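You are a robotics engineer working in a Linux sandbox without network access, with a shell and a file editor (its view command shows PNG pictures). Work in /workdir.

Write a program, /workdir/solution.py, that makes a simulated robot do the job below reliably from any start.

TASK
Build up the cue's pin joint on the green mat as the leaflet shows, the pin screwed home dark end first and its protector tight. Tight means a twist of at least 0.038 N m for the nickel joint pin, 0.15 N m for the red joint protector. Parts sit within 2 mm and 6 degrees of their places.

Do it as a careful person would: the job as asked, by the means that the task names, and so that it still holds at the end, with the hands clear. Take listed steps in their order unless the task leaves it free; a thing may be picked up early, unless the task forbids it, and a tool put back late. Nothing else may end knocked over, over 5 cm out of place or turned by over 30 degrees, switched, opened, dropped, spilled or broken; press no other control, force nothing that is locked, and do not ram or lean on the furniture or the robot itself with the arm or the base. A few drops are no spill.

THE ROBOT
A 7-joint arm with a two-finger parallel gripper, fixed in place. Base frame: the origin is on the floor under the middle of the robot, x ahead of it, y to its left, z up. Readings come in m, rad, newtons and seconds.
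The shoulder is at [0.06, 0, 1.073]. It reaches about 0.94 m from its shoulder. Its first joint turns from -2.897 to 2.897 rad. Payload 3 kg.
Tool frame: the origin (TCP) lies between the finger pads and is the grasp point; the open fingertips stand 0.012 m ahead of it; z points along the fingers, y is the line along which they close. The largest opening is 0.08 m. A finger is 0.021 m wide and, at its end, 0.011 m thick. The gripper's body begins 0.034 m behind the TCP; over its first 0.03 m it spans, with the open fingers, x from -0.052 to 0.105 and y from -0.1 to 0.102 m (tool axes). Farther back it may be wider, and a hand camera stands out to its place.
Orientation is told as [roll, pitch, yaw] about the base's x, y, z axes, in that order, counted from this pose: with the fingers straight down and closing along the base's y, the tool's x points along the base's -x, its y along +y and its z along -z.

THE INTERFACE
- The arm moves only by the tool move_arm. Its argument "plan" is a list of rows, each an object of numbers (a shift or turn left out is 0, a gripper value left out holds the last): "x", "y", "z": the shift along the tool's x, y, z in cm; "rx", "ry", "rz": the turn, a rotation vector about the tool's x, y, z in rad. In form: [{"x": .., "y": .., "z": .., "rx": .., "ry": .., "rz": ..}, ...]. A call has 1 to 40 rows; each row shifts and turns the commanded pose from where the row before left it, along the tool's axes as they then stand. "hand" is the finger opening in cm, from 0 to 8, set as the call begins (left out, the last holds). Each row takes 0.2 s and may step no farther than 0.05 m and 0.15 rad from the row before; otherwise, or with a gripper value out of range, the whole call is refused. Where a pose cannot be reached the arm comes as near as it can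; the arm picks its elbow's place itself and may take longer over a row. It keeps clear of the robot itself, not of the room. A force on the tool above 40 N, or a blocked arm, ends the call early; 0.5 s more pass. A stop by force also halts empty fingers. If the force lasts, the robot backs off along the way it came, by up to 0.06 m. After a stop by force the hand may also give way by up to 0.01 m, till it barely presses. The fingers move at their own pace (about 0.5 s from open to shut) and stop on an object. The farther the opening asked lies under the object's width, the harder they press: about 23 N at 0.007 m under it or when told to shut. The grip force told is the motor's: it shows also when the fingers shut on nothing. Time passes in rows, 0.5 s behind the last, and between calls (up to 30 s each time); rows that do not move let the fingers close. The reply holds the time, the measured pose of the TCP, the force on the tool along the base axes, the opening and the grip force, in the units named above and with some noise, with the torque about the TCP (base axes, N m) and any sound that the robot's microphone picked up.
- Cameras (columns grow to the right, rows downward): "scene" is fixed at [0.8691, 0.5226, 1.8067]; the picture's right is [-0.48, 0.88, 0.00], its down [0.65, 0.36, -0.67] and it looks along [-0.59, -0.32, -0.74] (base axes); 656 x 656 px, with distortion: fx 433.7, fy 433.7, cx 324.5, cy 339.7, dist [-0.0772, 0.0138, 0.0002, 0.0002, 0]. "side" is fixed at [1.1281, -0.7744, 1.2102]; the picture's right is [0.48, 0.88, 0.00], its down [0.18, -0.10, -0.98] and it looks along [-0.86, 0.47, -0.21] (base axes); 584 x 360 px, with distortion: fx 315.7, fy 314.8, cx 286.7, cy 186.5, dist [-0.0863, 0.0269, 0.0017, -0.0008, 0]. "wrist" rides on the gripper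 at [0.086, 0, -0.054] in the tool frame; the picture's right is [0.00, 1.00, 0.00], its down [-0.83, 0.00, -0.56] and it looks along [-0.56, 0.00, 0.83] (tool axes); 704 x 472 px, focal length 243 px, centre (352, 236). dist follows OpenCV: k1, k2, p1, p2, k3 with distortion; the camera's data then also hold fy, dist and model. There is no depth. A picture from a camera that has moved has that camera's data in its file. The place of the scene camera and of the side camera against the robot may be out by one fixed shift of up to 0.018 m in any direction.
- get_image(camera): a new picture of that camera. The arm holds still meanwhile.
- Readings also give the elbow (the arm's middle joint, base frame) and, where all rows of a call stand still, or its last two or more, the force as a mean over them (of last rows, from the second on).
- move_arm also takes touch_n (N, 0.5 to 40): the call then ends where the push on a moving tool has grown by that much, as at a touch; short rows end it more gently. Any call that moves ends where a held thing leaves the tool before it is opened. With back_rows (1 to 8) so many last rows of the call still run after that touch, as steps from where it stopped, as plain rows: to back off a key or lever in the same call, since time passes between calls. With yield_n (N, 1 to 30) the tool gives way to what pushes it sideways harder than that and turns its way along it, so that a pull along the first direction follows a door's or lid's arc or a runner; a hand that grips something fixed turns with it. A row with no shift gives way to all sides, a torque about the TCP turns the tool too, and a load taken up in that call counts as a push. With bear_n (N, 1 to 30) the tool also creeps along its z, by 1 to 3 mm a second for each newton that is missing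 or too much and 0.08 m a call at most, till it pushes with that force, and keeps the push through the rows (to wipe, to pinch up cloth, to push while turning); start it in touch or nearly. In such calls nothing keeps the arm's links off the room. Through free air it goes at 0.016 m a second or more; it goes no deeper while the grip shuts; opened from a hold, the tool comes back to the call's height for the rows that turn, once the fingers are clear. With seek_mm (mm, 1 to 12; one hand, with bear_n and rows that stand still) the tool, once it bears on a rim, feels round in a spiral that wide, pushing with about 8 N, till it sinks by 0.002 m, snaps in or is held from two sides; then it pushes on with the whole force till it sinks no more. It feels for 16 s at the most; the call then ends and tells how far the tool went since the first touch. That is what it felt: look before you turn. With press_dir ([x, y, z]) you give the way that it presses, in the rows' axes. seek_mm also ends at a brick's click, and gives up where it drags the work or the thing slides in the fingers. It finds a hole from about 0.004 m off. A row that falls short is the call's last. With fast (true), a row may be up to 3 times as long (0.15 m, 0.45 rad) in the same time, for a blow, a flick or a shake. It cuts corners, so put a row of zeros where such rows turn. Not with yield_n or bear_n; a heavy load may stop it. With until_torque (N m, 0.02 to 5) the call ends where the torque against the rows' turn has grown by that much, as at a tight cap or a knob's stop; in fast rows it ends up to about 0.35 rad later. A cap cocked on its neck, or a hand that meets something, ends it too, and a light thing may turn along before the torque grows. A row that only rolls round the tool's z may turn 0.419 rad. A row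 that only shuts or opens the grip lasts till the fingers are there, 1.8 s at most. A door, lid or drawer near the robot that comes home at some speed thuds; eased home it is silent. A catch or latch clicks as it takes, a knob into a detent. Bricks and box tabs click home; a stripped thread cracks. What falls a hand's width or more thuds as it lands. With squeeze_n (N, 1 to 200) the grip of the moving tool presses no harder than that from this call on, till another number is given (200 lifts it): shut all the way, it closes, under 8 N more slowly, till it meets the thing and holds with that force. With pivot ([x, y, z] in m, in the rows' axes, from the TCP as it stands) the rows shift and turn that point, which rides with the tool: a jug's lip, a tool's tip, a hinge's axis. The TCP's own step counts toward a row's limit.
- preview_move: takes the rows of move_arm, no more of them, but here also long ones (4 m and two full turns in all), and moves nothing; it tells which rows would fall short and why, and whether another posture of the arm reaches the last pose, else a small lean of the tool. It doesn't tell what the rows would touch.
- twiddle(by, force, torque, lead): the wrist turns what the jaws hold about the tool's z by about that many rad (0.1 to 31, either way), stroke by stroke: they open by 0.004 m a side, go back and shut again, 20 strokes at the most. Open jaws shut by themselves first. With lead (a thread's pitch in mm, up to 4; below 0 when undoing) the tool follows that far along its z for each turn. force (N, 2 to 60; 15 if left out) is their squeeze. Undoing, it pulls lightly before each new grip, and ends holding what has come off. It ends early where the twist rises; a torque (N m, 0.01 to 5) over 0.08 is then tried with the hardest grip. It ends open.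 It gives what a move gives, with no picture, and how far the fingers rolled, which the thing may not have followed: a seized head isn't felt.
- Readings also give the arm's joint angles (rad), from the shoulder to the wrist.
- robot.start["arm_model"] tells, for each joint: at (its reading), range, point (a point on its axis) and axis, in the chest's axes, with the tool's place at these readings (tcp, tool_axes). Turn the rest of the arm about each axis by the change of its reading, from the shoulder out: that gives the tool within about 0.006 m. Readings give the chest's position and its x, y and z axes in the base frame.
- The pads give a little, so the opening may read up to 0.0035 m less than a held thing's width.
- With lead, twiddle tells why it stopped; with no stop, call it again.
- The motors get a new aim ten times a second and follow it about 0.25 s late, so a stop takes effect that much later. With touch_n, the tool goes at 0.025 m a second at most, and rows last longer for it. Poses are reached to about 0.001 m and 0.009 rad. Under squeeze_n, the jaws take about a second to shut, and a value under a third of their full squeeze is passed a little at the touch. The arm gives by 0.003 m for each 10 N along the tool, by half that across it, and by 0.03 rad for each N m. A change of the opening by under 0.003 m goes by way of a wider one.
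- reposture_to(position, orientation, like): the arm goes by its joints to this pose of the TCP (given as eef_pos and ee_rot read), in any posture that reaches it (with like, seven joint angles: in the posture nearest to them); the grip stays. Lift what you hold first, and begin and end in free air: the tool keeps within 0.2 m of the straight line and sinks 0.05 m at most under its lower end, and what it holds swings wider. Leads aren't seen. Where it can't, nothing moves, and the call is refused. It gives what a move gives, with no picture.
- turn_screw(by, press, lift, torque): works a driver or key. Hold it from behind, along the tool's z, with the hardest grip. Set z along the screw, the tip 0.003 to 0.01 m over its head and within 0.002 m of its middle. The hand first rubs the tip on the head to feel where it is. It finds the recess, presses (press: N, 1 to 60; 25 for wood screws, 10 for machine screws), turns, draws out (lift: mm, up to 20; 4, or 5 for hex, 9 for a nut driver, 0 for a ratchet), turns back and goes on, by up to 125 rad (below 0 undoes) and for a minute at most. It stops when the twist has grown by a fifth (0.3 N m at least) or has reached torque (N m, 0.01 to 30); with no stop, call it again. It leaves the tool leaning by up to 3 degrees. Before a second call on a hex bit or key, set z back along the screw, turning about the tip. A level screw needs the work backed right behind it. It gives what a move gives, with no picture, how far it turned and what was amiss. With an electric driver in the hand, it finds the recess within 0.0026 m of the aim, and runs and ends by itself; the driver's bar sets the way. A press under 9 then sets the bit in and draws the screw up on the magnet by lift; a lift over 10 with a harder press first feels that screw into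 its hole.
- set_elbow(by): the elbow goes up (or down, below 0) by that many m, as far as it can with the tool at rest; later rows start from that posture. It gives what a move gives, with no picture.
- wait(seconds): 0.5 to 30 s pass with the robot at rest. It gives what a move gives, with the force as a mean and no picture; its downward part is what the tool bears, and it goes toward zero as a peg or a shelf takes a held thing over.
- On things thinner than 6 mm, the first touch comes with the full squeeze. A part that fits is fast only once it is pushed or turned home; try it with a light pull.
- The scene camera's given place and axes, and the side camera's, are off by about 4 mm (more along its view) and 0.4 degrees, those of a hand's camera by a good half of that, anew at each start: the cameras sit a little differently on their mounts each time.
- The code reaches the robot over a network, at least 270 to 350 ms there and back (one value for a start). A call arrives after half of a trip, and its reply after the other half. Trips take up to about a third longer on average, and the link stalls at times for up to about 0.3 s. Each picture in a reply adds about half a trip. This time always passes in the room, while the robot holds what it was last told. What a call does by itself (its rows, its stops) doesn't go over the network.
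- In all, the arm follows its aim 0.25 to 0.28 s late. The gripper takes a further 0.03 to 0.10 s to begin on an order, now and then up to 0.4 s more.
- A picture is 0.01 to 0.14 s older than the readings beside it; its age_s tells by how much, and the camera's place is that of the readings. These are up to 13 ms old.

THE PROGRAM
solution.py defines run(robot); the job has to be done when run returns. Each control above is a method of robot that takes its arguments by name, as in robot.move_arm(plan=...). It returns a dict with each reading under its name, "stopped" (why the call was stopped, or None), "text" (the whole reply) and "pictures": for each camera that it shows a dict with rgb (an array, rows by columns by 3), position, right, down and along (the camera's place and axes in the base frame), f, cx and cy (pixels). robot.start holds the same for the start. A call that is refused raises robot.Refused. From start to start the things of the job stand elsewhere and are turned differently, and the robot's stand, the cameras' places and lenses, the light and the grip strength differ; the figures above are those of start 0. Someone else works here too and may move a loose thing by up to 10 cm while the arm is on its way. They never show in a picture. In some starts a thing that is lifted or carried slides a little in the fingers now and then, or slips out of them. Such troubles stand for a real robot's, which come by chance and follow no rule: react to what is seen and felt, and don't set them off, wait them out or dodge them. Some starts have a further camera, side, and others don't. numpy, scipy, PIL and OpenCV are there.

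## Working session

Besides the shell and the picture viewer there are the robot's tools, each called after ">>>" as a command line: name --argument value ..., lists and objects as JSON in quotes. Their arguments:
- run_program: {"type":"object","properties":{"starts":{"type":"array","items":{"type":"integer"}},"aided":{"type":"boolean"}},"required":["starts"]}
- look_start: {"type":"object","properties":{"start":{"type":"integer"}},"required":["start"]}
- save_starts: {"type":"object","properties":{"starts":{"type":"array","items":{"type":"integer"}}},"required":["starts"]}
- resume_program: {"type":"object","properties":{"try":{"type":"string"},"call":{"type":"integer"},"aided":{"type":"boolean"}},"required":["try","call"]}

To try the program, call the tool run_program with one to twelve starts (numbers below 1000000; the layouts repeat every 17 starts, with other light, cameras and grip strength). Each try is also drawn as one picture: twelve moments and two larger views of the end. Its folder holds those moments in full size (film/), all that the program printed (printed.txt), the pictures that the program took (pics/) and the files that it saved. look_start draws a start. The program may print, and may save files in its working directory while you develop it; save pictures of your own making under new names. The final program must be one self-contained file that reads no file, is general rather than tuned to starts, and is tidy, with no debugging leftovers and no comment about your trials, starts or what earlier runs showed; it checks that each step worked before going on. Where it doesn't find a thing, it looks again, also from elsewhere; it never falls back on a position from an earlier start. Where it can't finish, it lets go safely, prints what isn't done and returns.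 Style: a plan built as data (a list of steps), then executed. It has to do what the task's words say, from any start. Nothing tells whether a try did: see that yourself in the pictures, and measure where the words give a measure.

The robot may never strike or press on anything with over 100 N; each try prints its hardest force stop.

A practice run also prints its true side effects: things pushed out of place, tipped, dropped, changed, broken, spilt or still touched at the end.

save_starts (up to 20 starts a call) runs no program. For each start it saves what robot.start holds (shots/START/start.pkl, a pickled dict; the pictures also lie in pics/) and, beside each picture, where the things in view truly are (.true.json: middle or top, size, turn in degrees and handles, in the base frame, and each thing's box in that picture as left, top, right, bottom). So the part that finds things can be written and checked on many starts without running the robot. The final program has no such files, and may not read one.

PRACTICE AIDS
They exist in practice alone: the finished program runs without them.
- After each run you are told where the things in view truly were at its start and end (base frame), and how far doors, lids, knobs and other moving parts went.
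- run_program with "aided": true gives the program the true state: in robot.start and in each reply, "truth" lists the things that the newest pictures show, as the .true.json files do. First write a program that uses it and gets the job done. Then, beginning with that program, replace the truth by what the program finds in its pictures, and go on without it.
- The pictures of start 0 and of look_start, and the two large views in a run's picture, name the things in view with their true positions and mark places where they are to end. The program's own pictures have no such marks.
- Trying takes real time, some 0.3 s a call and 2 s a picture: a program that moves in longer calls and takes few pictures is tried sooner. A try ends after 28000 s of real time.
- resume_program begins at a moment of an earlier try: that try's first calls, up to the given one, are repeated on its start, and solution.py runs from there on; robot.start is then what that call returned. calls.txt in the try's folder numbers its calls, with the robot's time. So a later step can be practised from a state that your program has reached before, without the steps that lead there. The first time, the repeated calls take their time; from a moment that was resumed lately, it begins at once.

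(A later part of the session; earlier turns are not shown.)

```bash
cd /workdir && cat src/h_job.py
```

```text
# --------------------------------------------------------------------------
# The job
# --------------------------------------------------------------------------

@dataclass(frozen=True)
class Fit:
    """Heights of a part's foot over the bench: where it meets the cue, where it comes to rest, where it belongs."""
    meets: float
    rests: float
    home: float
    torque: float = 0.0


THREAD_PITCH, THREAD_TRAVEL = 2.54, 10.2 * MM
PIN_HOME = 44 * MM
FITS = {
    BLACK: Fit(CUE_HEIGHT, SHOULDER_HEIGHT, SHOULDER_HEIGHT),
    PURPLE: Fit(CUE_HEIGHT, SHOULDER_HEIGHT + 4 * MM, SHOULDER_HEIGHT + 4 * MM),
    BRASS: Fit(CUE_HEIGHT, SHOULDER_HEIGHT + 10 * MM, SHOULDER_HEIGHT + 10 * MM),
    COLLAR: Fit(CUE_HEIGHT, SHOULDER_HEIGHT + 14 * MM, SHOULDER_HEIGHT + 14 * MM),
    PIN: Fit(CUE_HEIGHT, PIN_HOME + THREAD_TRAVEL, PIN_HOME, 0.06),
    PROTECTOR: Fit(PIN_HOME + PIN.length + 2 * MM, CUE_HEIGHT + 1 * MM + THREAD_TRAVEL, CUE_HEIGHT + 1 * MM, 0.2),
}

CHANGED = 0.2

# Camera places (x, y, height) and yaws in the station's frame, counted from its y axis.
SURVEY = [((0.16, 0.0, 0.26), 2.1), ((0.13, -0.25, 0.25), 0.25), ((0.0, -0.17, 0.25), 0.0),
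          ((-0.13, -0.25, 0.25), -0.25), ((-0.16, 0.0, 0.26), -2.0)]

# Offsets, along and across the camera's view, at which a part is offered to the cue, in rounds.
OFFERS = MM * np.array([[(0, 0), (0, 0), (0, 0), (-1, 0), (1, 0)],
                        [(0, 0), (-2, 0), (2, 0), (0, 1), (0, -1)],
                        [(0, 0), (-3, 0), (3, 0), (-4.5, 0), (4.5, 0)]])


class Job:
    """The steps of the job, and what they know between them."""

    def __init__(self, robot):
        self.arm = Arm(robot)
        self.start_pictures = robot.start["pictures"]
        self.station = self.bench = self.tone = self.cue = None
        self.candidates = {}
        self.fitted = []
        self.tried = {}
        self.grasp = self.held = None
        self.cue_view = self.screw_height = None

    # ---- getting about

    def on_cue(self, height):
        return self.cue + height * UP

    def cruise_height(self, pose):
        """A height at which the hand, so turned, and what it holds pass over everything."""
        points = hand_points(FULL_OPENING)
        if self.held:
            points = np.concatenate([points, self.held.skin()])
        on_cue = [shape for shape in self.tried if not (self.held and shape is self.held.shape)]
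        tallest = max([0.09] + [FITS[shape].rests + shape.length for shape in on_cue])
        lean = np.hypot(*pose.axes[:2, 2])
        return self.station.origin[2] + max(tallest + 0.02 - np.min(points @ pose.axes[2]), 0.135 + 0.09 * lean)

    def drawn_in(self, pose, far_edge):
        """A pose moved, if need be, over the mat and well into the arm's reach."""
        place = self.station.to_world(np.clip(self.station.to_local(pose.origin),
                                              (-0.15, -0.2, 0), (0.15, far_edge, 1)))
        ray = (place - SHOULDER) * [1, 1, 0]
        return Frame(place - unit(ray) * max(0.0, np.linalg.norm(ray) - 0.76), pose.axes)

    def way_to(self, goal):
        """Poses that lead up and across to above a goal, turning only over the middle of the mat."""
        ends = self.arm.aim, goal
        height = max(map(self.cruise_height, ends))
        way = [pose.at_height(max(height, pose.origin[2])) for pose in ends]
        if np.linalg.norm(rotation_between(ends[0].axes, goal.axes)) > 0.3:
            leaning = min(-pose.axes[2, 2] for pose in ends) < 0.9
            way[1:1] = [self.drawn_in(pose, -0.11 if leaning else 0.0) for pose in way]
        return way

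    def reachable(self, goal):
        return self.arm.can_reach(*self.way_to(goal), goal)

    def travel(self, goal):
        self.arm.go(*self.way_to(goal))
        self.approach(goal)

    def approach(self, goal):
        """Go straight to a pose, gently, with nothing to be touched on the way."""
        if np.linalg.norm(goal.origin - self.arm.aim.origin) > 2 * MM and self.arm.feel_toward(goal, 3, 4 * MM):
            raise Trouble("the hand met something on its way down")

    def rise(self):
        aim = self.arm.aim
        self.arm.go(aim.at_height(max(self.cruise_height(aim), aim.origin[2])), step=0.012)

    def room_about(self, place, shape, with_cue):
        things = self.bench.others(shape)
        if with_cue:
            things += [self.as_fitted(SHAFT, CLAMP.height), self.as_fitted(TENON, SHOULDER_HEIGHT)]
            things += [self.as_fitted(fitted, FITS[fitted].home) for fitted in self.fitted]
        return Room(self.bench, things, place)

    def as_fitted(self, shape, foot_height):
        return Thing(shape, self.on_cue(foot_height + shape.length / 2), UP)

    # ---- looking

    def look(self):
        view, hand = self.arm.look()
        if self.tone is not None:
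            view.balance(self.tone)
        return view, hand

    def look_from(self, camera, yaw):
        axes = hand_axes(yaw)
        pose = self.drawn_in(Frame(camera - axes @ self.arm.mount.origin, axes), 0.0)
        self.arm.go(*self.way_to(pose))
        return self.look()[0]

    def look_round(self, point, turns):
        """Close views of a point on the bench from several sides."""
        above = np.append(point[:2], self.station.origin[2] + 0.19)
        yaws = bearing_of(point) + np.array(turns)
        return [self.look_from(above - 0.11 * heading(yaw), yaw) for yaw in yaws]

    def find_work_place(self):
        """Find the mat and the clamp from high up, first where the start's pictures show the mat."""
        start = self.arm.pose
        height = start.origin[2] - 0.3
        guesses = [rough_mat(View(picture), height) for picture in self.start_pictures.values()]
        targets = [guess[0] for guess in guesses if guess][:1]
        targets += [SHOULDER * [1, 1, 0] + 0.55 * heading(bearing_of(start.origin) + swing) + (height + 0.12) * UP
                    for swing in (0.0, 0.8, 1.6, 0.8, 0.0, -0.8, -1.6)]
        for _ in range(10):
            if not targets:
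                break
            target = targets.pop(0)
            yaw = bearing_of(target)
            over = Frame(target - 0.09 * heading(yaw), hand_axes(yaw)).at_height(max(start.origin[2], target[2] + 0.33))
            pictures = []
            for side in (-0.07, 0.0, 0.07):
                self.arm.go(over.shifted(side * over.axes[:, 1]))
                pictures.append(self.arm.shoot())
            views = [View(picture) for picture in pictures]
            rough = rough_mat(views[1], height)
            self.station = rough and find_station(views, *rough)
            if self.station:
                return self.arm.calibrate(pictures)
            if rough and np.linalg.norm(rough[0] - target) > 0.05:
                targets.insert(0, rough[0])
        raise Trouble("the green mat with the clamp is not to be seen")

    def survey(self):
        """Look over the mat from five sides and find the board and the loose parts."""
        self.arm.set_fingers(FULL_OPENING)
        self.tone = None
        views = [self.look_from(self.station.to_world(camera), self.station.yaw + np.pi / 2 + yaw)
                 for camera, yaw in SURVEY]
        if self.cue is None:
            self.station = refine_station(views, self.station, 2 * MM)
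        self.tone = mat_tone(views, self.station)
        for view in views:
            view.balance(self.tone)
        board = find_board(views[1:] + views[:1], self.station)
        if board is None:
            raise Trouble("the parts board is not to be seen")
        self.bench = Bench(self.station, board)
        round_places = self.bench.round_places(views, 12)
        self.candidates = {}
        for shape in (PROTECTOR, COLLAR, PURPLE, BRASS, BLACK, PIN):
            if shape not in self.fitted:
                self.candidates[shape] = self.bench.candidates(views, shape, round_places)
                self.bench.parts.update({shape: thing for thing in self.candidates[shape][:1]})
        if self.cue is None:
            self.cue = find_cue(views + self.look_round(self.station.origin, (-0.6, 1.4, 0.4)), self.station)
            self.cue_view = self.look_at_cue()

    def inspect(self, shape):
        """Look closely at what the survey took for a part, and return the part."""
        if shape not in self.candidates:
            self.survey()
        candidates = self.candidates.pop(shape)
        best = max(map(self.bench.rating, candidates), default=0.0)
        for thing in candidates:
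            if self.bench.rating(thing) < max(best - 0.1, 0.3):
                break
            views = self.look_round(thing.centre, (-0.5, 1.1) if tilt_of(thing.axis) < 0.01 else (-1.5, 0.5, 2.5))
            thing = self.bench.settle(views, thing)
            if self.bench.rating(thing) > (FOUND_SCORE if shape is PIN else SURE_SCORE):
                turned = foot_darkness(views, thing) < 0 if thing.lying and shape in SCREWED else thing.axis[2] < 0
                self.bench.parts[shape] = replace(thing, axis=-thing.axis if turned else thing.axis)
                return self.bench.parts[shape]
        raise Trouble(f"the {shape.name} is not to be seen")

    def cue_shift(self, view):
        """How far from its known place a view shows the cue."""
        things = [self.as_fitted(shape, FITS[shape].home).reshaped(CLOSE_UP[shape])
                  for shape in self.fitted if shape not in SCREWED][-2:]
        things += [self.as_fitted(SHAFT, CLAMP.height)]
        things += [self.as_fitted(TENON, SHOULDER_HEIGHT)] * (COLLAR not in self.fitted)
        edges = [tube_edges(thing.shape, thing.centre[None], thing.axis[None], view.camera.origin) for thing in things]
        edges.append(placed_edges(CLAMP.edges(3 * MM), np.append(self.cue, self.station.yaw)[None]))
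        points, steps = (np.concatenate(both, 1) for both in zip(*edges))
        return fit_edges([view], lambda shifts, _: (points + shifts[:, None], steps),
                         np.zeros(3), [1.5 * MM, 1.5 * MM, 1 * MM])[0]

    def look_at_cue(self):
        """A view of the cue, always from the same place, with its camera set right by the cue."""
        view, = self.look_round(self.cue, [0.4])
        view.camera = view.camera.shifted(-self.cue_shift(view))
        return view

    def sees_screw(self, shape, height):
        """Whether a screwed part stands on the cue, near a height; notes how high its foot is."""
        views = self.look_round(self.cue, (-0.2, 0.9))
        seen = refit(views, self.as_fitted(shape, height), [0.5 * MM, 0.5 * MM, 5 * MM, 0, 0], blurs=(2.0, 1.0, 0))
        self.screw_height = seen.foot[2] - self.cue[2]
        return seen.score > FOUND_SCORE

    def has_arrived(self, shape):
        """Whether a part is seen at rest on the cue: a tube shows by the change where its top belongs."""
        fit = FITS[shape]
        if shape in SCREWED:
            return self.sees_screw(shape, fit.rests) and self.screw_height < fit.rests + 5 * MM
        view = self.look_at_cue()
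        angles = bearing_of(self.cue) + 0.4 + np.pi + np.linspace(-1.8, 1.8, 25)
        face = self.on_cue(fit.home + shape.length) + 9.7 * MM * np.array([heading(angle) for angle in angles])
        before, now = (tones(seen.read(seen.rgb, face)[0]) for seen in (self.cue_view, view))
        if np.mean(np.linalg.norm(now - before, axis=-1)) < CHANGED:
            return False
        self.cue_view = view
        return True

    # ---- handling

    def holds(self, shape):
        return abs(self.arm.opening - (2 * shape.radius - 1.2 * MM)) < 2.5 * MM

    def choose_grasp(self, thing):
        """The best way to take a part, preferring one not yet tried."""
        tried = self.tried.setdefault(thing.shape, [])
        grasps = list(grasps_for(thing, self.bench))
        for grasp, other in product(grasps, tried):
            grasp.cost += 4 * MM * (np.linalg.norm(rotation_between(grasp.pose.axes, other.pose.axes)) < 0.3)
        room = self.room_about(thing.centre, thing.shape, with_cue=True)
        return room.best(grasps, 2 * thing.shape.radius - 2 * MM, self.reachable)

    def pick(self, shape):
        thing = self.inspect(shape)
        grasp = self.choose_grasp(thing)
        self.arm.set_fingers(grasp.opening)
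        self.travel(grasp.pose.shifted(0.03 * UP))
        seen = refit([self.look()[0]], thing, [2 * MM, 2 * MM, 0, 0, 0])
        if seen.score < FOUND_SCORE - 0.05 or np.linalg.norm(seen.centre - thing.centre) > 4 * MM:
            raise Trouble(f"the {shape.name} is no longer where it was")
        self.tried[shape].append(grasp)
        self.approach(grasp.pose.shifted(4 * MM * grasp.low * UP))
        if grasp.low and not self.arm.touch_down(grasp.pose):
            raise Trouble(f"the fingertips do not get down beside the {shape.name}")
        self.arm.set_fingers(0.0)
        if not self.holds(shape):
            self.arm.set_fingers(grasp.opening)
            raise Trouble(f"the fingers did not get the {shape.name}")
        self.grasp, self.held = grasp, centred(thing.within(grasp.pose))
        self.draw_from_under(thing)
        self.rise()
        del self.bench.parts[shape]

    def draw_from_under(self, thing):
        """Slide a held part clear of any other that rests on it."""
        for other in self.bench.others(thing.shape):
            offset = other.centre - thing.centre
            overlap = thing.shape.radius + other.shape.radius - np.hypot(*offset[:2])
            if overlap > 1 * MM and offset[2] > 2 * MM:
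                self.arm.feel_toward(self.arm.aim.shifted(-unit(offset * [1, 1, 0]) * (overlap + 4 * MM)), 4, 1 * MM)

    def measure_held(self):
        """See how the held part sits in the fingers, its axis being upright."""
        shape = self.held.shape
        view, hand = self.look()
        if not self.holds(shape):
            raise Trouble(f"the {shape.name} has slipped out")
        expected = self.held.out_of(hand).reshaped(CLOSE_UP[shape])
        kept, slid = (refit([view], expected, [2.5 * MM, 2.5 * MM, depth, 0, 0], blurs=(1.5, 0.7, 0))
                      for depth in (0, 3 * MM))
        seen = slid if slid.score > kept.score + 0.05 else kept
        self.held = centred(seen.reshaped(shape).within(hand))

    def learn_from_miss(self):
        """With the held part resting on the cue's end, see where the hand and the part truly are."""
        view, hand = self.look()
        held = self.held.out_of(hand)
        view.hide(replace(held, shape=replace(held.shape, radius=held.shape.radius + 2 * MM)).skin())
        shift = self.cue_shift(view)
        ray = unit(held.foot - view.camera.origin)
        gap = self.cue[2] + shift[2] + FITS[held.shape].meets - held.foot[2]
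        slide = np.clip(gap * ray[2] / (ray[2] ** 2 + 0.03), -8 * MM, 8 * MM)
        self.held = centred(replace(held, centre=held.centre + slide * ray).within(hand))
        self.arm.aim = hand.shifted(-shift)

    def foot_height(self):
        return self.held.out_of(self.arm.pose).foot[2] - self.cue[2]

    def sink(self, force, rests, yield_n):
        """Let the held part go down under a light push for as long as it will."""
        while True:
            before = self.foot_height()
            self.arm.press(force, 10, yield_n=yield_n)
            if not self.holds(self.held.shape):
                raise Trouble(f"the {self.held.shape.name} has slipped out")
            if self.foot_height() > before - 1.5 * MM or self.foot_height() < rests + 1 * MM:
                return

    def offer(self, yaw, offset):
        """Offer the held part to the cue at an offset; tells whether it went on."""
        fit = FITS[self.held.shape]
        pose = upright_pose(self.held, yaw, self.on_cue(fit.meets) + turn(yaw * UP) @ np.append(offset, 0.0))
        self.arm.go(pose.at_height(self.arm.aim.origin[2]))
        if self.arm.feel_toward(pose.shifted(-9 * MM * UP), 1.5, 1.5 * MM):
            self.sink(2, fit.rests, 1)
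        if self.foot_height() < fit.meets - 7 * MM:
            return True
        self.learn_from_miss()
        self.arm.go(self.arm.aim.shifted(7 * MM * UP), step=0.004)
        return False

    def insert(self):
        """Bring the held part to the cue and let it down as far as it goes without turning."""
        shape = self.held.shape
        fit, opening = FITS[shape], 2 * shape.radius + 10 * MM
        seat = self.on_cue(fit.rests)
        poses = [upright_pose(self.held, yaw, seat) for yaw in self.station.yaw + np.arange(24) * np.pi / 12]
        room = self.room_about(seat, shape, with_cue=False)
        yaw = room.best([Grasp(pose, opening, cost=awkwardness(pose)) for pose in poses], 0.0, self.reachable).pose.yaw
        for offsets in OFFERS:
            self.arm.go(*self.way_to(upright_pose(self.held, yaw, self.on_cue(fit.meets + 0.03))))
            self.measure_held()
            self.approach(upright_pose(self.held, yaw, self.on_cue(fit.meets + 0.012)))
            if any(self.offer(yaw, offset) for offset in offsets):
                break
        else:
            raise Trouble(f"the {shape.name} does not go on")
        for force in (2, 4, 8):
            if self.foot_height() > fit.rests + 2 * MM:
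                self.sink(force, fit.rests, 1.5)
        if self.foot_height() > fit.rests + 6 * MM:
            raise Trouble(f"the {shape.name} sticks")
        self.arm.set_fingers(opening)
        self.grasp = self.held = None
        self.rise()

    def put_on(self, shape):
        """Take a part to the cue, unless it got there at an earlier attempt, and see that it is on."""
        if not (self.tried.get(shape) and self.has_arrived(shape)):
            self.pick(shape)
            self.insert()
            if not self.has_arrived(shape):
                raise Trouble(f"the {shape.name} is not seen on the cue")
        self.fitted.append(shape)
        self.bench.parts.pop(shape, None)

    def take_hold(self, shape):
        """Grip a screwed part on the cue from above, letting it centre the hand."""
        spot = self.on_cue(self.screw_height + shape.length / 2 + (28 * MM if shape is PIN else 3 * MM))
        self.arm.set_fingers(2 * shape.radius + 16 * MM)
        self.travel(Frame(spot, hand_axes(bearing_of(spot) + YAW_MIDDLE)))
        self.arm.call("move_arm", plan=[{}] * 10, hand=0, yield_n=1.5)
        if not self.holds(shape):
            raise Trouble(f"the fingers did not get the {shape.name}")

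    def confirm_home(self, shape):
        self.arm.set_fingers(2 * shape.radius + 16 * MM)
        self.rise()
        if not self.sees_screw(shape, FITS[shape].home + 2 * MM) or self.screw_height > FITS[shape].home + 2 * MM:
            raise Trouble(f"the {shape.name} is not seen to be home")

    def screw_home(self, shape):
        self.take_hold(shape)
        for _ in range(3):
            if self.arm.call("twiddle", by=15, force=15, torque=FITS[shape].torque, lead=THREAD_PITCH):
                break
        self.confirm_home(shape)

    def tighten(self, shape):
        """Turn a part that is home until the wrist feels the twist asked for."""
        self.take_hold(shape)
        stopped = self.arm.call("move_arm", plan=[{"rz": 0.02}] * 40, until_torque=FITS[shape].torque)
        self.confirm_home(shape)
        if "torque" not in (stopped or ""):
            raise Trouble(f"the {shape.name} does not take the twist")

    def withdraw(self):
        clear = self.drawn_in(self.arm.aim, -0.12)
        self.arm.go(*self.way_to(clear.at_height(self.station.origin[2] + 0.25)))

    def let_go(self):
        """Put a held part back where it was taken and lift the empty hand."""
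        self.candidates = {}
        if self.station is None:
            return
        if self.held and self.holds(self.held.shape):
            self.rise()
            self.arm.go(*self.way_to(self.grasp.pose))
            self.arm.feel_toward(self.grasp.pose, 3, 4 * MM)
        if self.held or self.arm.opening < 0.03:
            self.arm.set_fingers(self.grasp.opening if self.held else self.arm.opening + 10 * MM)
        self.grasp = self.held = None
        self.rise()


PLAN = [
    ("find the green mat", Job.find_work_place),
    ("find the parts", Job.survey),
    ("put on the black joint ring", Job.put_on, BLACK),
    ("put on the purple stitch ring", Job.put_on, PURPLE),
    ("put on the brass joint ring", Job.put_on, BRASS),
    ("put on the cream collar", Job.put_on, COLLAR),
    ("put in the pin, dark end first", Job.put_on, PIN),
    ("screw the pin home", Job.screw_home, PIN),
    ("tighten the pin", Job.tighten, PIN),
    ("put on the protector", Job.put_on, PROTECTOR),
    ("screw the protector home", Job.screw_home, PROTECTOR),
    ("tighten the protector", Job.tighten, PROTECTOR),
    ("take the hand away", Job.withdraw),
]
ATTEMPTS = 5


def attempt(robot, label, action, *arguments):
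    """Run an action; tells whether it worked."""
    try:
        action(*arguments)
    except (Trouble, robot.Refused) as trouble:
        print(f"{label}: {trouble}")
        return False
    return True


def run(robot):
    job = Job(robot)
    for number, (label, action, *arguments) in enumerate(PLAN):
        for _ in range(ATTEMPTS):
            if attempt(robot, label, action, job, *arguments):
                break
            any(attempt(robot, "let go", job.let_go) for _ in range(3))
        else:
            print("Not done: " + "; ".join(step[0] for step in PLAN[number:]))
            return
    print("The pin joint is built.")
```

```bash
cd /workdir && cat src/d_scene.py src/e_parts.py
```

```text
# --------------------------------------------------------------------------
# The work place. Its frame lies on the bench under the cue, y away from the robot.
# --------------------------------------------------------------------------

@dataclass(frozen=True)
class Block:
    """A box that stands on the bench, about its frame's y offset."""
    half_x: float
    half_y: float
    height: float
    y: float = 0.0

    def edges(self, spacing, grown=0.0):
        """The outline of the top."""
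        x, y = self.half_x + grown, self.half_y + grown
        corners = np.array([(-x, -y, 0), (x, -y, 0), (x, y, 0), (-x, y, 0)]) + (0, self.y, self.height)
        return straight_edges(np.stack([corners, np.roll(corners, 1, 0)], 1), spacing)

    def bands(self, spacing, offsets):
        return np.concatenate([self.edges(spacing, offset)[0] for offset in offsets])

    def top_points(self, spacing):
        x, y = np.meshgrid(*[np.linspace(-half, half, int(2 * half / spacing) + 2) for half in (self.half_x, self.half_y)])
        return np.column_stack([x.ravel(), y.ravel() + self.y, np.full(x.size, self.height)])

    def covers(self, points, margin=0.0):
        return ((np.abs(points[..., 0]) < self.half_x + margin)
                & (np.abs(points[..., 1] - self.y) < self.half_y + margin))


MAT = Block(181.6 * MM, 189.6 * MM, 0.0, -53.4 * MM)
CLAMP = Block(52.3 * MM, 30.2 * MM, 27.3 * MM)
BOARD = Block(162 * MM, 32 * MM, 10 * MM)
PEG_PLACES = np.array([-135, -81, -27, 27, 81, 135]) * MM
HOLDER_PLACE = 81 * MM
SHOULDER_HEIGHT = 52 * MM
CUE_HEIGHT = 82 * MM
BAND_OFFSETS = np.array([3, 9, 20]) * MM


def rough_mat(view, height):
    """Middle and heading (up to a quarter turn) of the green mat in one picture, or None."""
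    step = 4 * MM
    x, y = np.meshgrid(*[np.arange(-1.2, 1.2, step)] * 2)
    green, seen = view.read(view.green, np.stack([x, y, np.full_like(x, height)], -1))
    mask = cv2.morphologyEx(((green > 0.5) & seen).astype(np.uint8), cv2.MORPH_OPEN, np.ones((2, 2)))
    _, labels, stats, _ = cv2.connectedComponentsWithStats(mask)
    mask[stats[labels, cv2.CC_STAT_AREA] * step ** 2 < 0.004] = 0
    mask = cv2.morphologyEx(mask, cv2.MORPH_CLOSE, np.ones((21, 21)))
    patches = cv2.findContours(mask, cv2.RETR_EXTERNAL, cv2.CHAIN_APPROX_SIMPLE)[0]
    for patch in sorted(patches, key=cv2.contourArea, reverse=True):
        middle, sides, degrees = cv2.minAreaRect(patch)
        if min(sides) * step < MAT.half_x:
            continue
        scale = (MAT.half_x + MAT.half_y) / (np.mean(sides) * step)
        point = np.append(np.array(middle) * step - 1.2, height)
        point = view.camera.origin + scale * (point - view.camera.origin)
        square = max(sides) < 1.5 * min(sides) and cv2.contourArea(patch) > 0.5 * np.prod(sides)
        if square and 0.6 < scale < 1.5 and np.hypot(*point[:2]) < 1.0:
            return point, np.radians(degrees)
    return None


def find_station(views, middle, yaw):
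    """Pose of the work place from the outlines of the mat and the clamp, or None."""
    green = np.concatenate([MAT.bands(0.05, -BAND_OFFSETS), CLAMP.bands(0.02, BAND_OFFSETS + 4 * MM)])
    other = np.concatenate([MAT.bands(0.05, BAND_OFFSETS), CLAMP.bands(0.02, -BAND_OFFSETS)])

    def score(poses):
        region = placed(green, poses), placed(other, poses)
        return contrast(views, lambda view: view.green, lambda view: region)

    turns = yaw + np.arange(4) * np.pi / 2
    tries = [search(score, np.append(middle - MAT.y * heading(angle + np.pi / 2), angle), [0.02, 0.02, 0.02, 0.04])
             for angle in turns]
    pose, best = max(tries, key=lambda found: found[1])
    return refine_station(views, level_frame(pose[:3], pose[3]), 3 * MM) if best > 0.5 else None


def refine_station(views, station, spread):
    edges = [np.concatenate(both) for both in zip(MAT.edges(0.015), CLAMP.edges(0.005))]
    pose, _ = fit_edges(views, lambda poses, view: placed_edges(edges, poses),
                        np.append(station.origin, station.yaw), [spread] * 3 + [3 * spread])
    return level_frame(pose[:3], pose[3])


def find_cue(views, station):
    """The point on the bench under the cue's axis, from the outline of its tenon."""
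    middle = (CUE_HEIGHT - TENON.length / 2) * UP

    def edges_at(centres, view):
        return tube_edges(TENON, centres, np.tile(UP, (len(centres), 1)), view.camera.origin)

    centre, _ = fit_edges(views, edges_at, station.origin + middle, [1.5 * MM, 1.5 * MM, 0.5 * MM])
    return np.append(centre[:2], (centre[2] - middle[2] + station.origin[2]) / 2)


def mat_tone(views, station):
    points = station.to_world(MAT.bands(0.01, [-0.03, -0.06, -0.09]))
    samples = []
    for view in views:
        green, seen = view.read(view.green, points)
        samples.append(view.read(view.tone, points)[0][seen & (green > 0.9)])
    return np.median(np.concatenate(samples), 0)


def find_board(views, station):
    """Pose of the parts board, or None."""
    wood, other = BOARD.bands(0.03, -BAND_OFFSETS[:2]), BOARD.bands(0.03, BAND_OFFSETS[:2] + 3 * MM)

    def score(poses):
        region = placed(wood, poses), placed(other, poses)
        return contrast(views[:3], lambda view: view.like(WOOD), lambda view: region)

    x, y, yaw = np.meshgrid(np.arange(-0.15, 0.151, 0.03), np.arange(-0.27, 0.1, 0.012), np.arange(-0.6, 0.61, 0.1))
    poses = np.column_stack([station.to_world(np.column_stack([x.flat, y.flat, 0 * x.ravel()])),
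                             station.yaw + yaw.ravel()])
    pose, best = search(score, poses[np.argmax(score(poses))], [0.02, 0.02, 1e-6, 0.04])
    if best < 0.25:
        return None
    edges = BOARD.edges(0.008)
    pose, _ = fit_edges(views, lambda poses, view: placed_edges(edges, poses), pose, [3 * MM, 3 * MM, 1e-6, 0.01])
    return level_frame(pose[:3], pose[3])


# --------------------------------------------------------------------------
# Finding the parts
# --------------------------------------------------------------------------

FOUND_SCORE, SURE_SCORE = 0.38, 0.48


def colour_score(views, colour, shape, centres, axes):
    """How well tubes of a shape show the colour of a (possibly other) shape."""
    return np.maximum(0, contrast(views, lambda view: view.like(colour),
                                  lambda view: tube_region(shape, centres, axes, view.camera.origin)))


def match_score(views, shape, centres, axes, blur=0):
    """How well tubes suit the views, in outline and in colour."""
    shown = edge_score(views, lambda view: tube_edges(shape, centres, axes, view.camera.origin), blur)
    return shown + 0.2 * np.sqrt(colour_score(views, shape, shape, centres, axes))


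def scored(views, shape, centre, axis):
    """A thing with its match score, lowered where the colour is rather that of another ring."""
    pose = shape, centre[None], axis[None]
    own = colour_score(views, shape, *pose)[0]
    rival = max(colour_score(views, colour, *pose)[0] for colour in (BLACK, PURPLE, BRASS, shape)) if shape.thin else own
    return Thing(shape, centre, axis, match_score(views, *pose)[0] - 0.25 * (rival - own) / (rival + 0.02))


def refit(views, thing, spread, blurs=(1.0, 0)):
    """The thing at its best match nearby; spread is that of x, y, z and the two ways of tipping."""
    change, spread = np.zeros(5), np.maximum(spread, 1e-9)
    for stage, blur in enumerate(blurs):
        def score(changes):
            return (match_score(views, thing.shape, *varied(thing, changes), blur)
                    - 0.003 * np.sum((changes / spread) ** 2, -1))
        change, _ = search(score, change, spread * 0.4 ** stage, rounds=7, count=96)
    centres, axes = varied(thing, change[None])
    return scored(views, thing.shape, centres[0], axes[0])


def foot_darkness(views, thing):
    """How much darker the foot end is than the other: the protector's bore, the pin's dark end."""
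    darkness = []
    for way in (-thing.axis, thing.axis):
        end = thing.centre + way * thing.shape.length / 2
        if thing.shape is PIN:
            points, facing_views = end - np.outer(np.linspace(4, 16, 7) * MM, way), views
        else:
            points = end + 2 * MM * np.concatenate([across(way), np.negative(across(way))])
            facing_views = [view for view in views if unit(view.camera.origin - end) @ way > 0.2]
        readings = [view.read(view.tone, points) for view in facing_views]
        values = [tone[0] for tones_read, seen in readings for tone in tones_read[seen]]
        darkness.append(-np.median(values) if values else np.nan)
    return darkness[0] - darkness[1]


def ring_response(views, points, step):
    """For a level grid of points: how clearly a circle of the rings' size shows about each."""
    x, y = step * np.mgrid[-10:11, -10:11][::-1]
    radius = np.hypot(x, y) + 1e-9
    band = np.exp(-0.5 * ((radius - BRASS.radius + 1 * MM) / (1.5 * MM)) ** 2) / radius ** 2
    kernels = band * (x * x - y * y), band * 2 * x * y
    total = 0.0
    for view in views:
        tone, seen = view.read(view.tone, points)
        xx, yy, xy = np.moveaxis(grain(tone) * seen[..., None], -1, 0)
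        total = total + cv2.filter2D(xx - yy, -1, kernels[0]) + cv2.filter2D(2 * xy, -1, kernels[1])
    return total / len(views) / np.sum(band * radius ** 2)


class Bench:
    """What is known of the work place: the station, the parts board and the loose parts."""

    STEP = 1.5 * MM
    GRID = np.stack(np.meshgrid(np.arange(-0.30, 0.30, STEP), np.arange(-0.27, 0.12, STEP), [0.0]), -1)[:, :, 0]

    def __init__(self, station, board):
        self.station, self.board = station, board
        self.parts = {}

    def others(self, shape):
        return [thing for thing in self.parts.values() if thing.shape is not shape]

    def floor(self, points):
        """Height of the surface under points."""
        on_board = BOARD.covers(self.board.to_local(points))
        on_clamp = CLAMP.covers(self.station.to_local(points))
        return self.station.origin[2] + BOARD.height * on_board + CLAMP.height * on_clamp

    def grounded(self, shape, centres, axes):
        """Centres raised or lowered until the tubes touch the surface under their lowest point."""
        upright = np.abs(axes[..., 2:])
        downhill = unit(axes * axes[..., 2:] - UP) * (upright < 0.999)
        heights = self.floor(centres + shape.radius * downhill * upright) + resting_height(shape, axes)
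        return centres * [1, 1, 0] + UP * heights[..., None]

    def rating(self, thing):
        """A thing's score, less something for a pose in which it would hardly rest."""
        tilt = tilt_of(thing.axis)
        gap = abs(thing.centre - self.grounded(thing.shape, thing.centre, thing.axis))[2]
        propped = BOARD.covers(self.board.to_local(thing.centre), 15 * MM) or any(
            np.linalg.norm(thing.centre - other.centre) < 26 * MM for other in self.others(thing.shape))
        if thing.lying:
            doubt = 0.2 if thing.shape.thin else 0.0 if tilt > 1.56 else 0.03
        else:
            doubt = 0.0 if tilt < 0.01 else 0.03 if propped else 0.2
        return thing.score - doubt - 20 * max(0.0, gap - 3 * MM)

    def settle(self, views, thing):
        """Fit a thing freely, and again as standing or lying level if it nearly does."""
        if thing.shape is PIN and not thing.lying:
            return refit(views, thing, [1.5 * MM, 1.5 * MM, 0, 0, 0])
        fits = [refit(views, thing, [2.5 * MM, 2.5 * MM, 2 * MM, 0.15, 0.15])]
        centre, tilt = fits[0].centre, tilt_of(fits[0].axis)
        if not 0.3 < tilt < 1.3:
            axis = unit(fits[0].axis * [1, 1, 0]) if tilt > 1 else UP
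            level = Thing(thing.shape, self.grounded(thing.shape, centre, axis), axis)
            fits.append(refit(views, level, [2 * MM, 2 * MM, 0, 0.08 * (tilt > 1), 0]))
        return max(fits, key=self.rating)

    def peaks(self, response, count):
        """The places on the bench where a response on the grid is highest."""
        places = []
        for _ in range(count):
            place = self.GRID[np.unravel_index(np.argmax(response), response.shape)]
            places.append(self.station.to_world(place))
            response = np.where(np.linalg.norm(self.GRID - place, axis=-1) < 0.018, -np.inf, response)
        return places

    def coloured_places(self, views, shape, count):
        """Places about the mat where the shape's colour gathers in all the views."""
        distance = self.STEP * np.hypot(*np.mgrid[-13:14, -13:14])
        inside = (distance < shape.radius + 1 * MM) & (distance > shape.bore - 3 * MM)
        outside = distance > shape.radius + 5 * MM
        responses = []
        for height in np.array([4, 9, 14, 20]) * MM:
            points = self.station.to_world(self.GRID + height * UP)
            values, seen = np.array([view.read(view.like(shape), points) for view in views]).swapaxes(0, 1)
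            agreed = (np.sum(np.sqrt(values) * seen, 0) / (seen.sum(0) + 0.5)) ** 2
            within, around = (cv2.filter2D(agreed, -1, mask / mask.sum()) for mask in (inside, outside))
            responses.append((within - around) / (around + 0.03))
        return self.peaks(np.max(responses, 0), count)

    def round_places(self, views, count):
        """Places about the mat where something round and flat lies, whatever its colour."""
        points = self.station.to_world(self.GRID)
        points[..., 2] = self.floor(points) + 3 * MM
        return self.peaks(ring_response(views, points, self.STEP), count)

    def likely_pose(self, views, shape, place, tilts):
        """The best pose of a shape near a place, at one of the given tilts."""
        count, step = (1, 1.5) if max(tilts) == 0 else (8, 3) if max(tilts) < 1 else (15, 3)
        shifts = np.mgrid[-6:6.1:step, -6:6.1:step, 0:1].reshape(3, -1).T * MM
        axes = [np.cos(tilt) * UP + np.sin(tilt) * heading(self.board.yaw + 2 * np.pi * k / count)
                for tilt in tilts for k in range(count)]
        centres, axes = np.tile(place + shifts, (len(axes), 1)), np.repeat(axes, len(shifts), 0)
        centres = self.grounded(shape, centres, axes)
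        best = np.argmax(match_score(views, shape, centres, axes, blur=0.6))
        return scored(views, shape, centres[best], axes[best])

    def candidates(self, views, shape, round_places):
        """Matches for a shape that are none of the other known parts, the best first."""
        def ranked(things):
            free = [thing for thing in things
                    if all(np.linalg.norm(thing.centre - other.centre) > 9 * MM for other in self.others(shape))]
            return sorted(free, key=self.rating, reverse=True)

        if shape is PIN:
            holder = self.board.to_world([HOLDER_PLACE, 0, BOARD.height + PIN.length / 2])
            standing = self.settle(views, Thing(PIN, holder, UP))
            if standing.score > FOUND_SCORE:
                return [standing]
        ways = [[0.0], [0.5, 0.8]] + [[np.pi / 2]] * (not shape.thin)
        poses = [self.likely_pose(views, shape, place, tilts)
                 for place in self.coloured_places(views, shape, 6) for tilts in ways]
        poses += [self.likely_pose(views, shape, place, [0.0]) for place in round_places if shape.thin]
        return ranked(self.settle(views, pose) for pose in ranked(poses)[:4])
```

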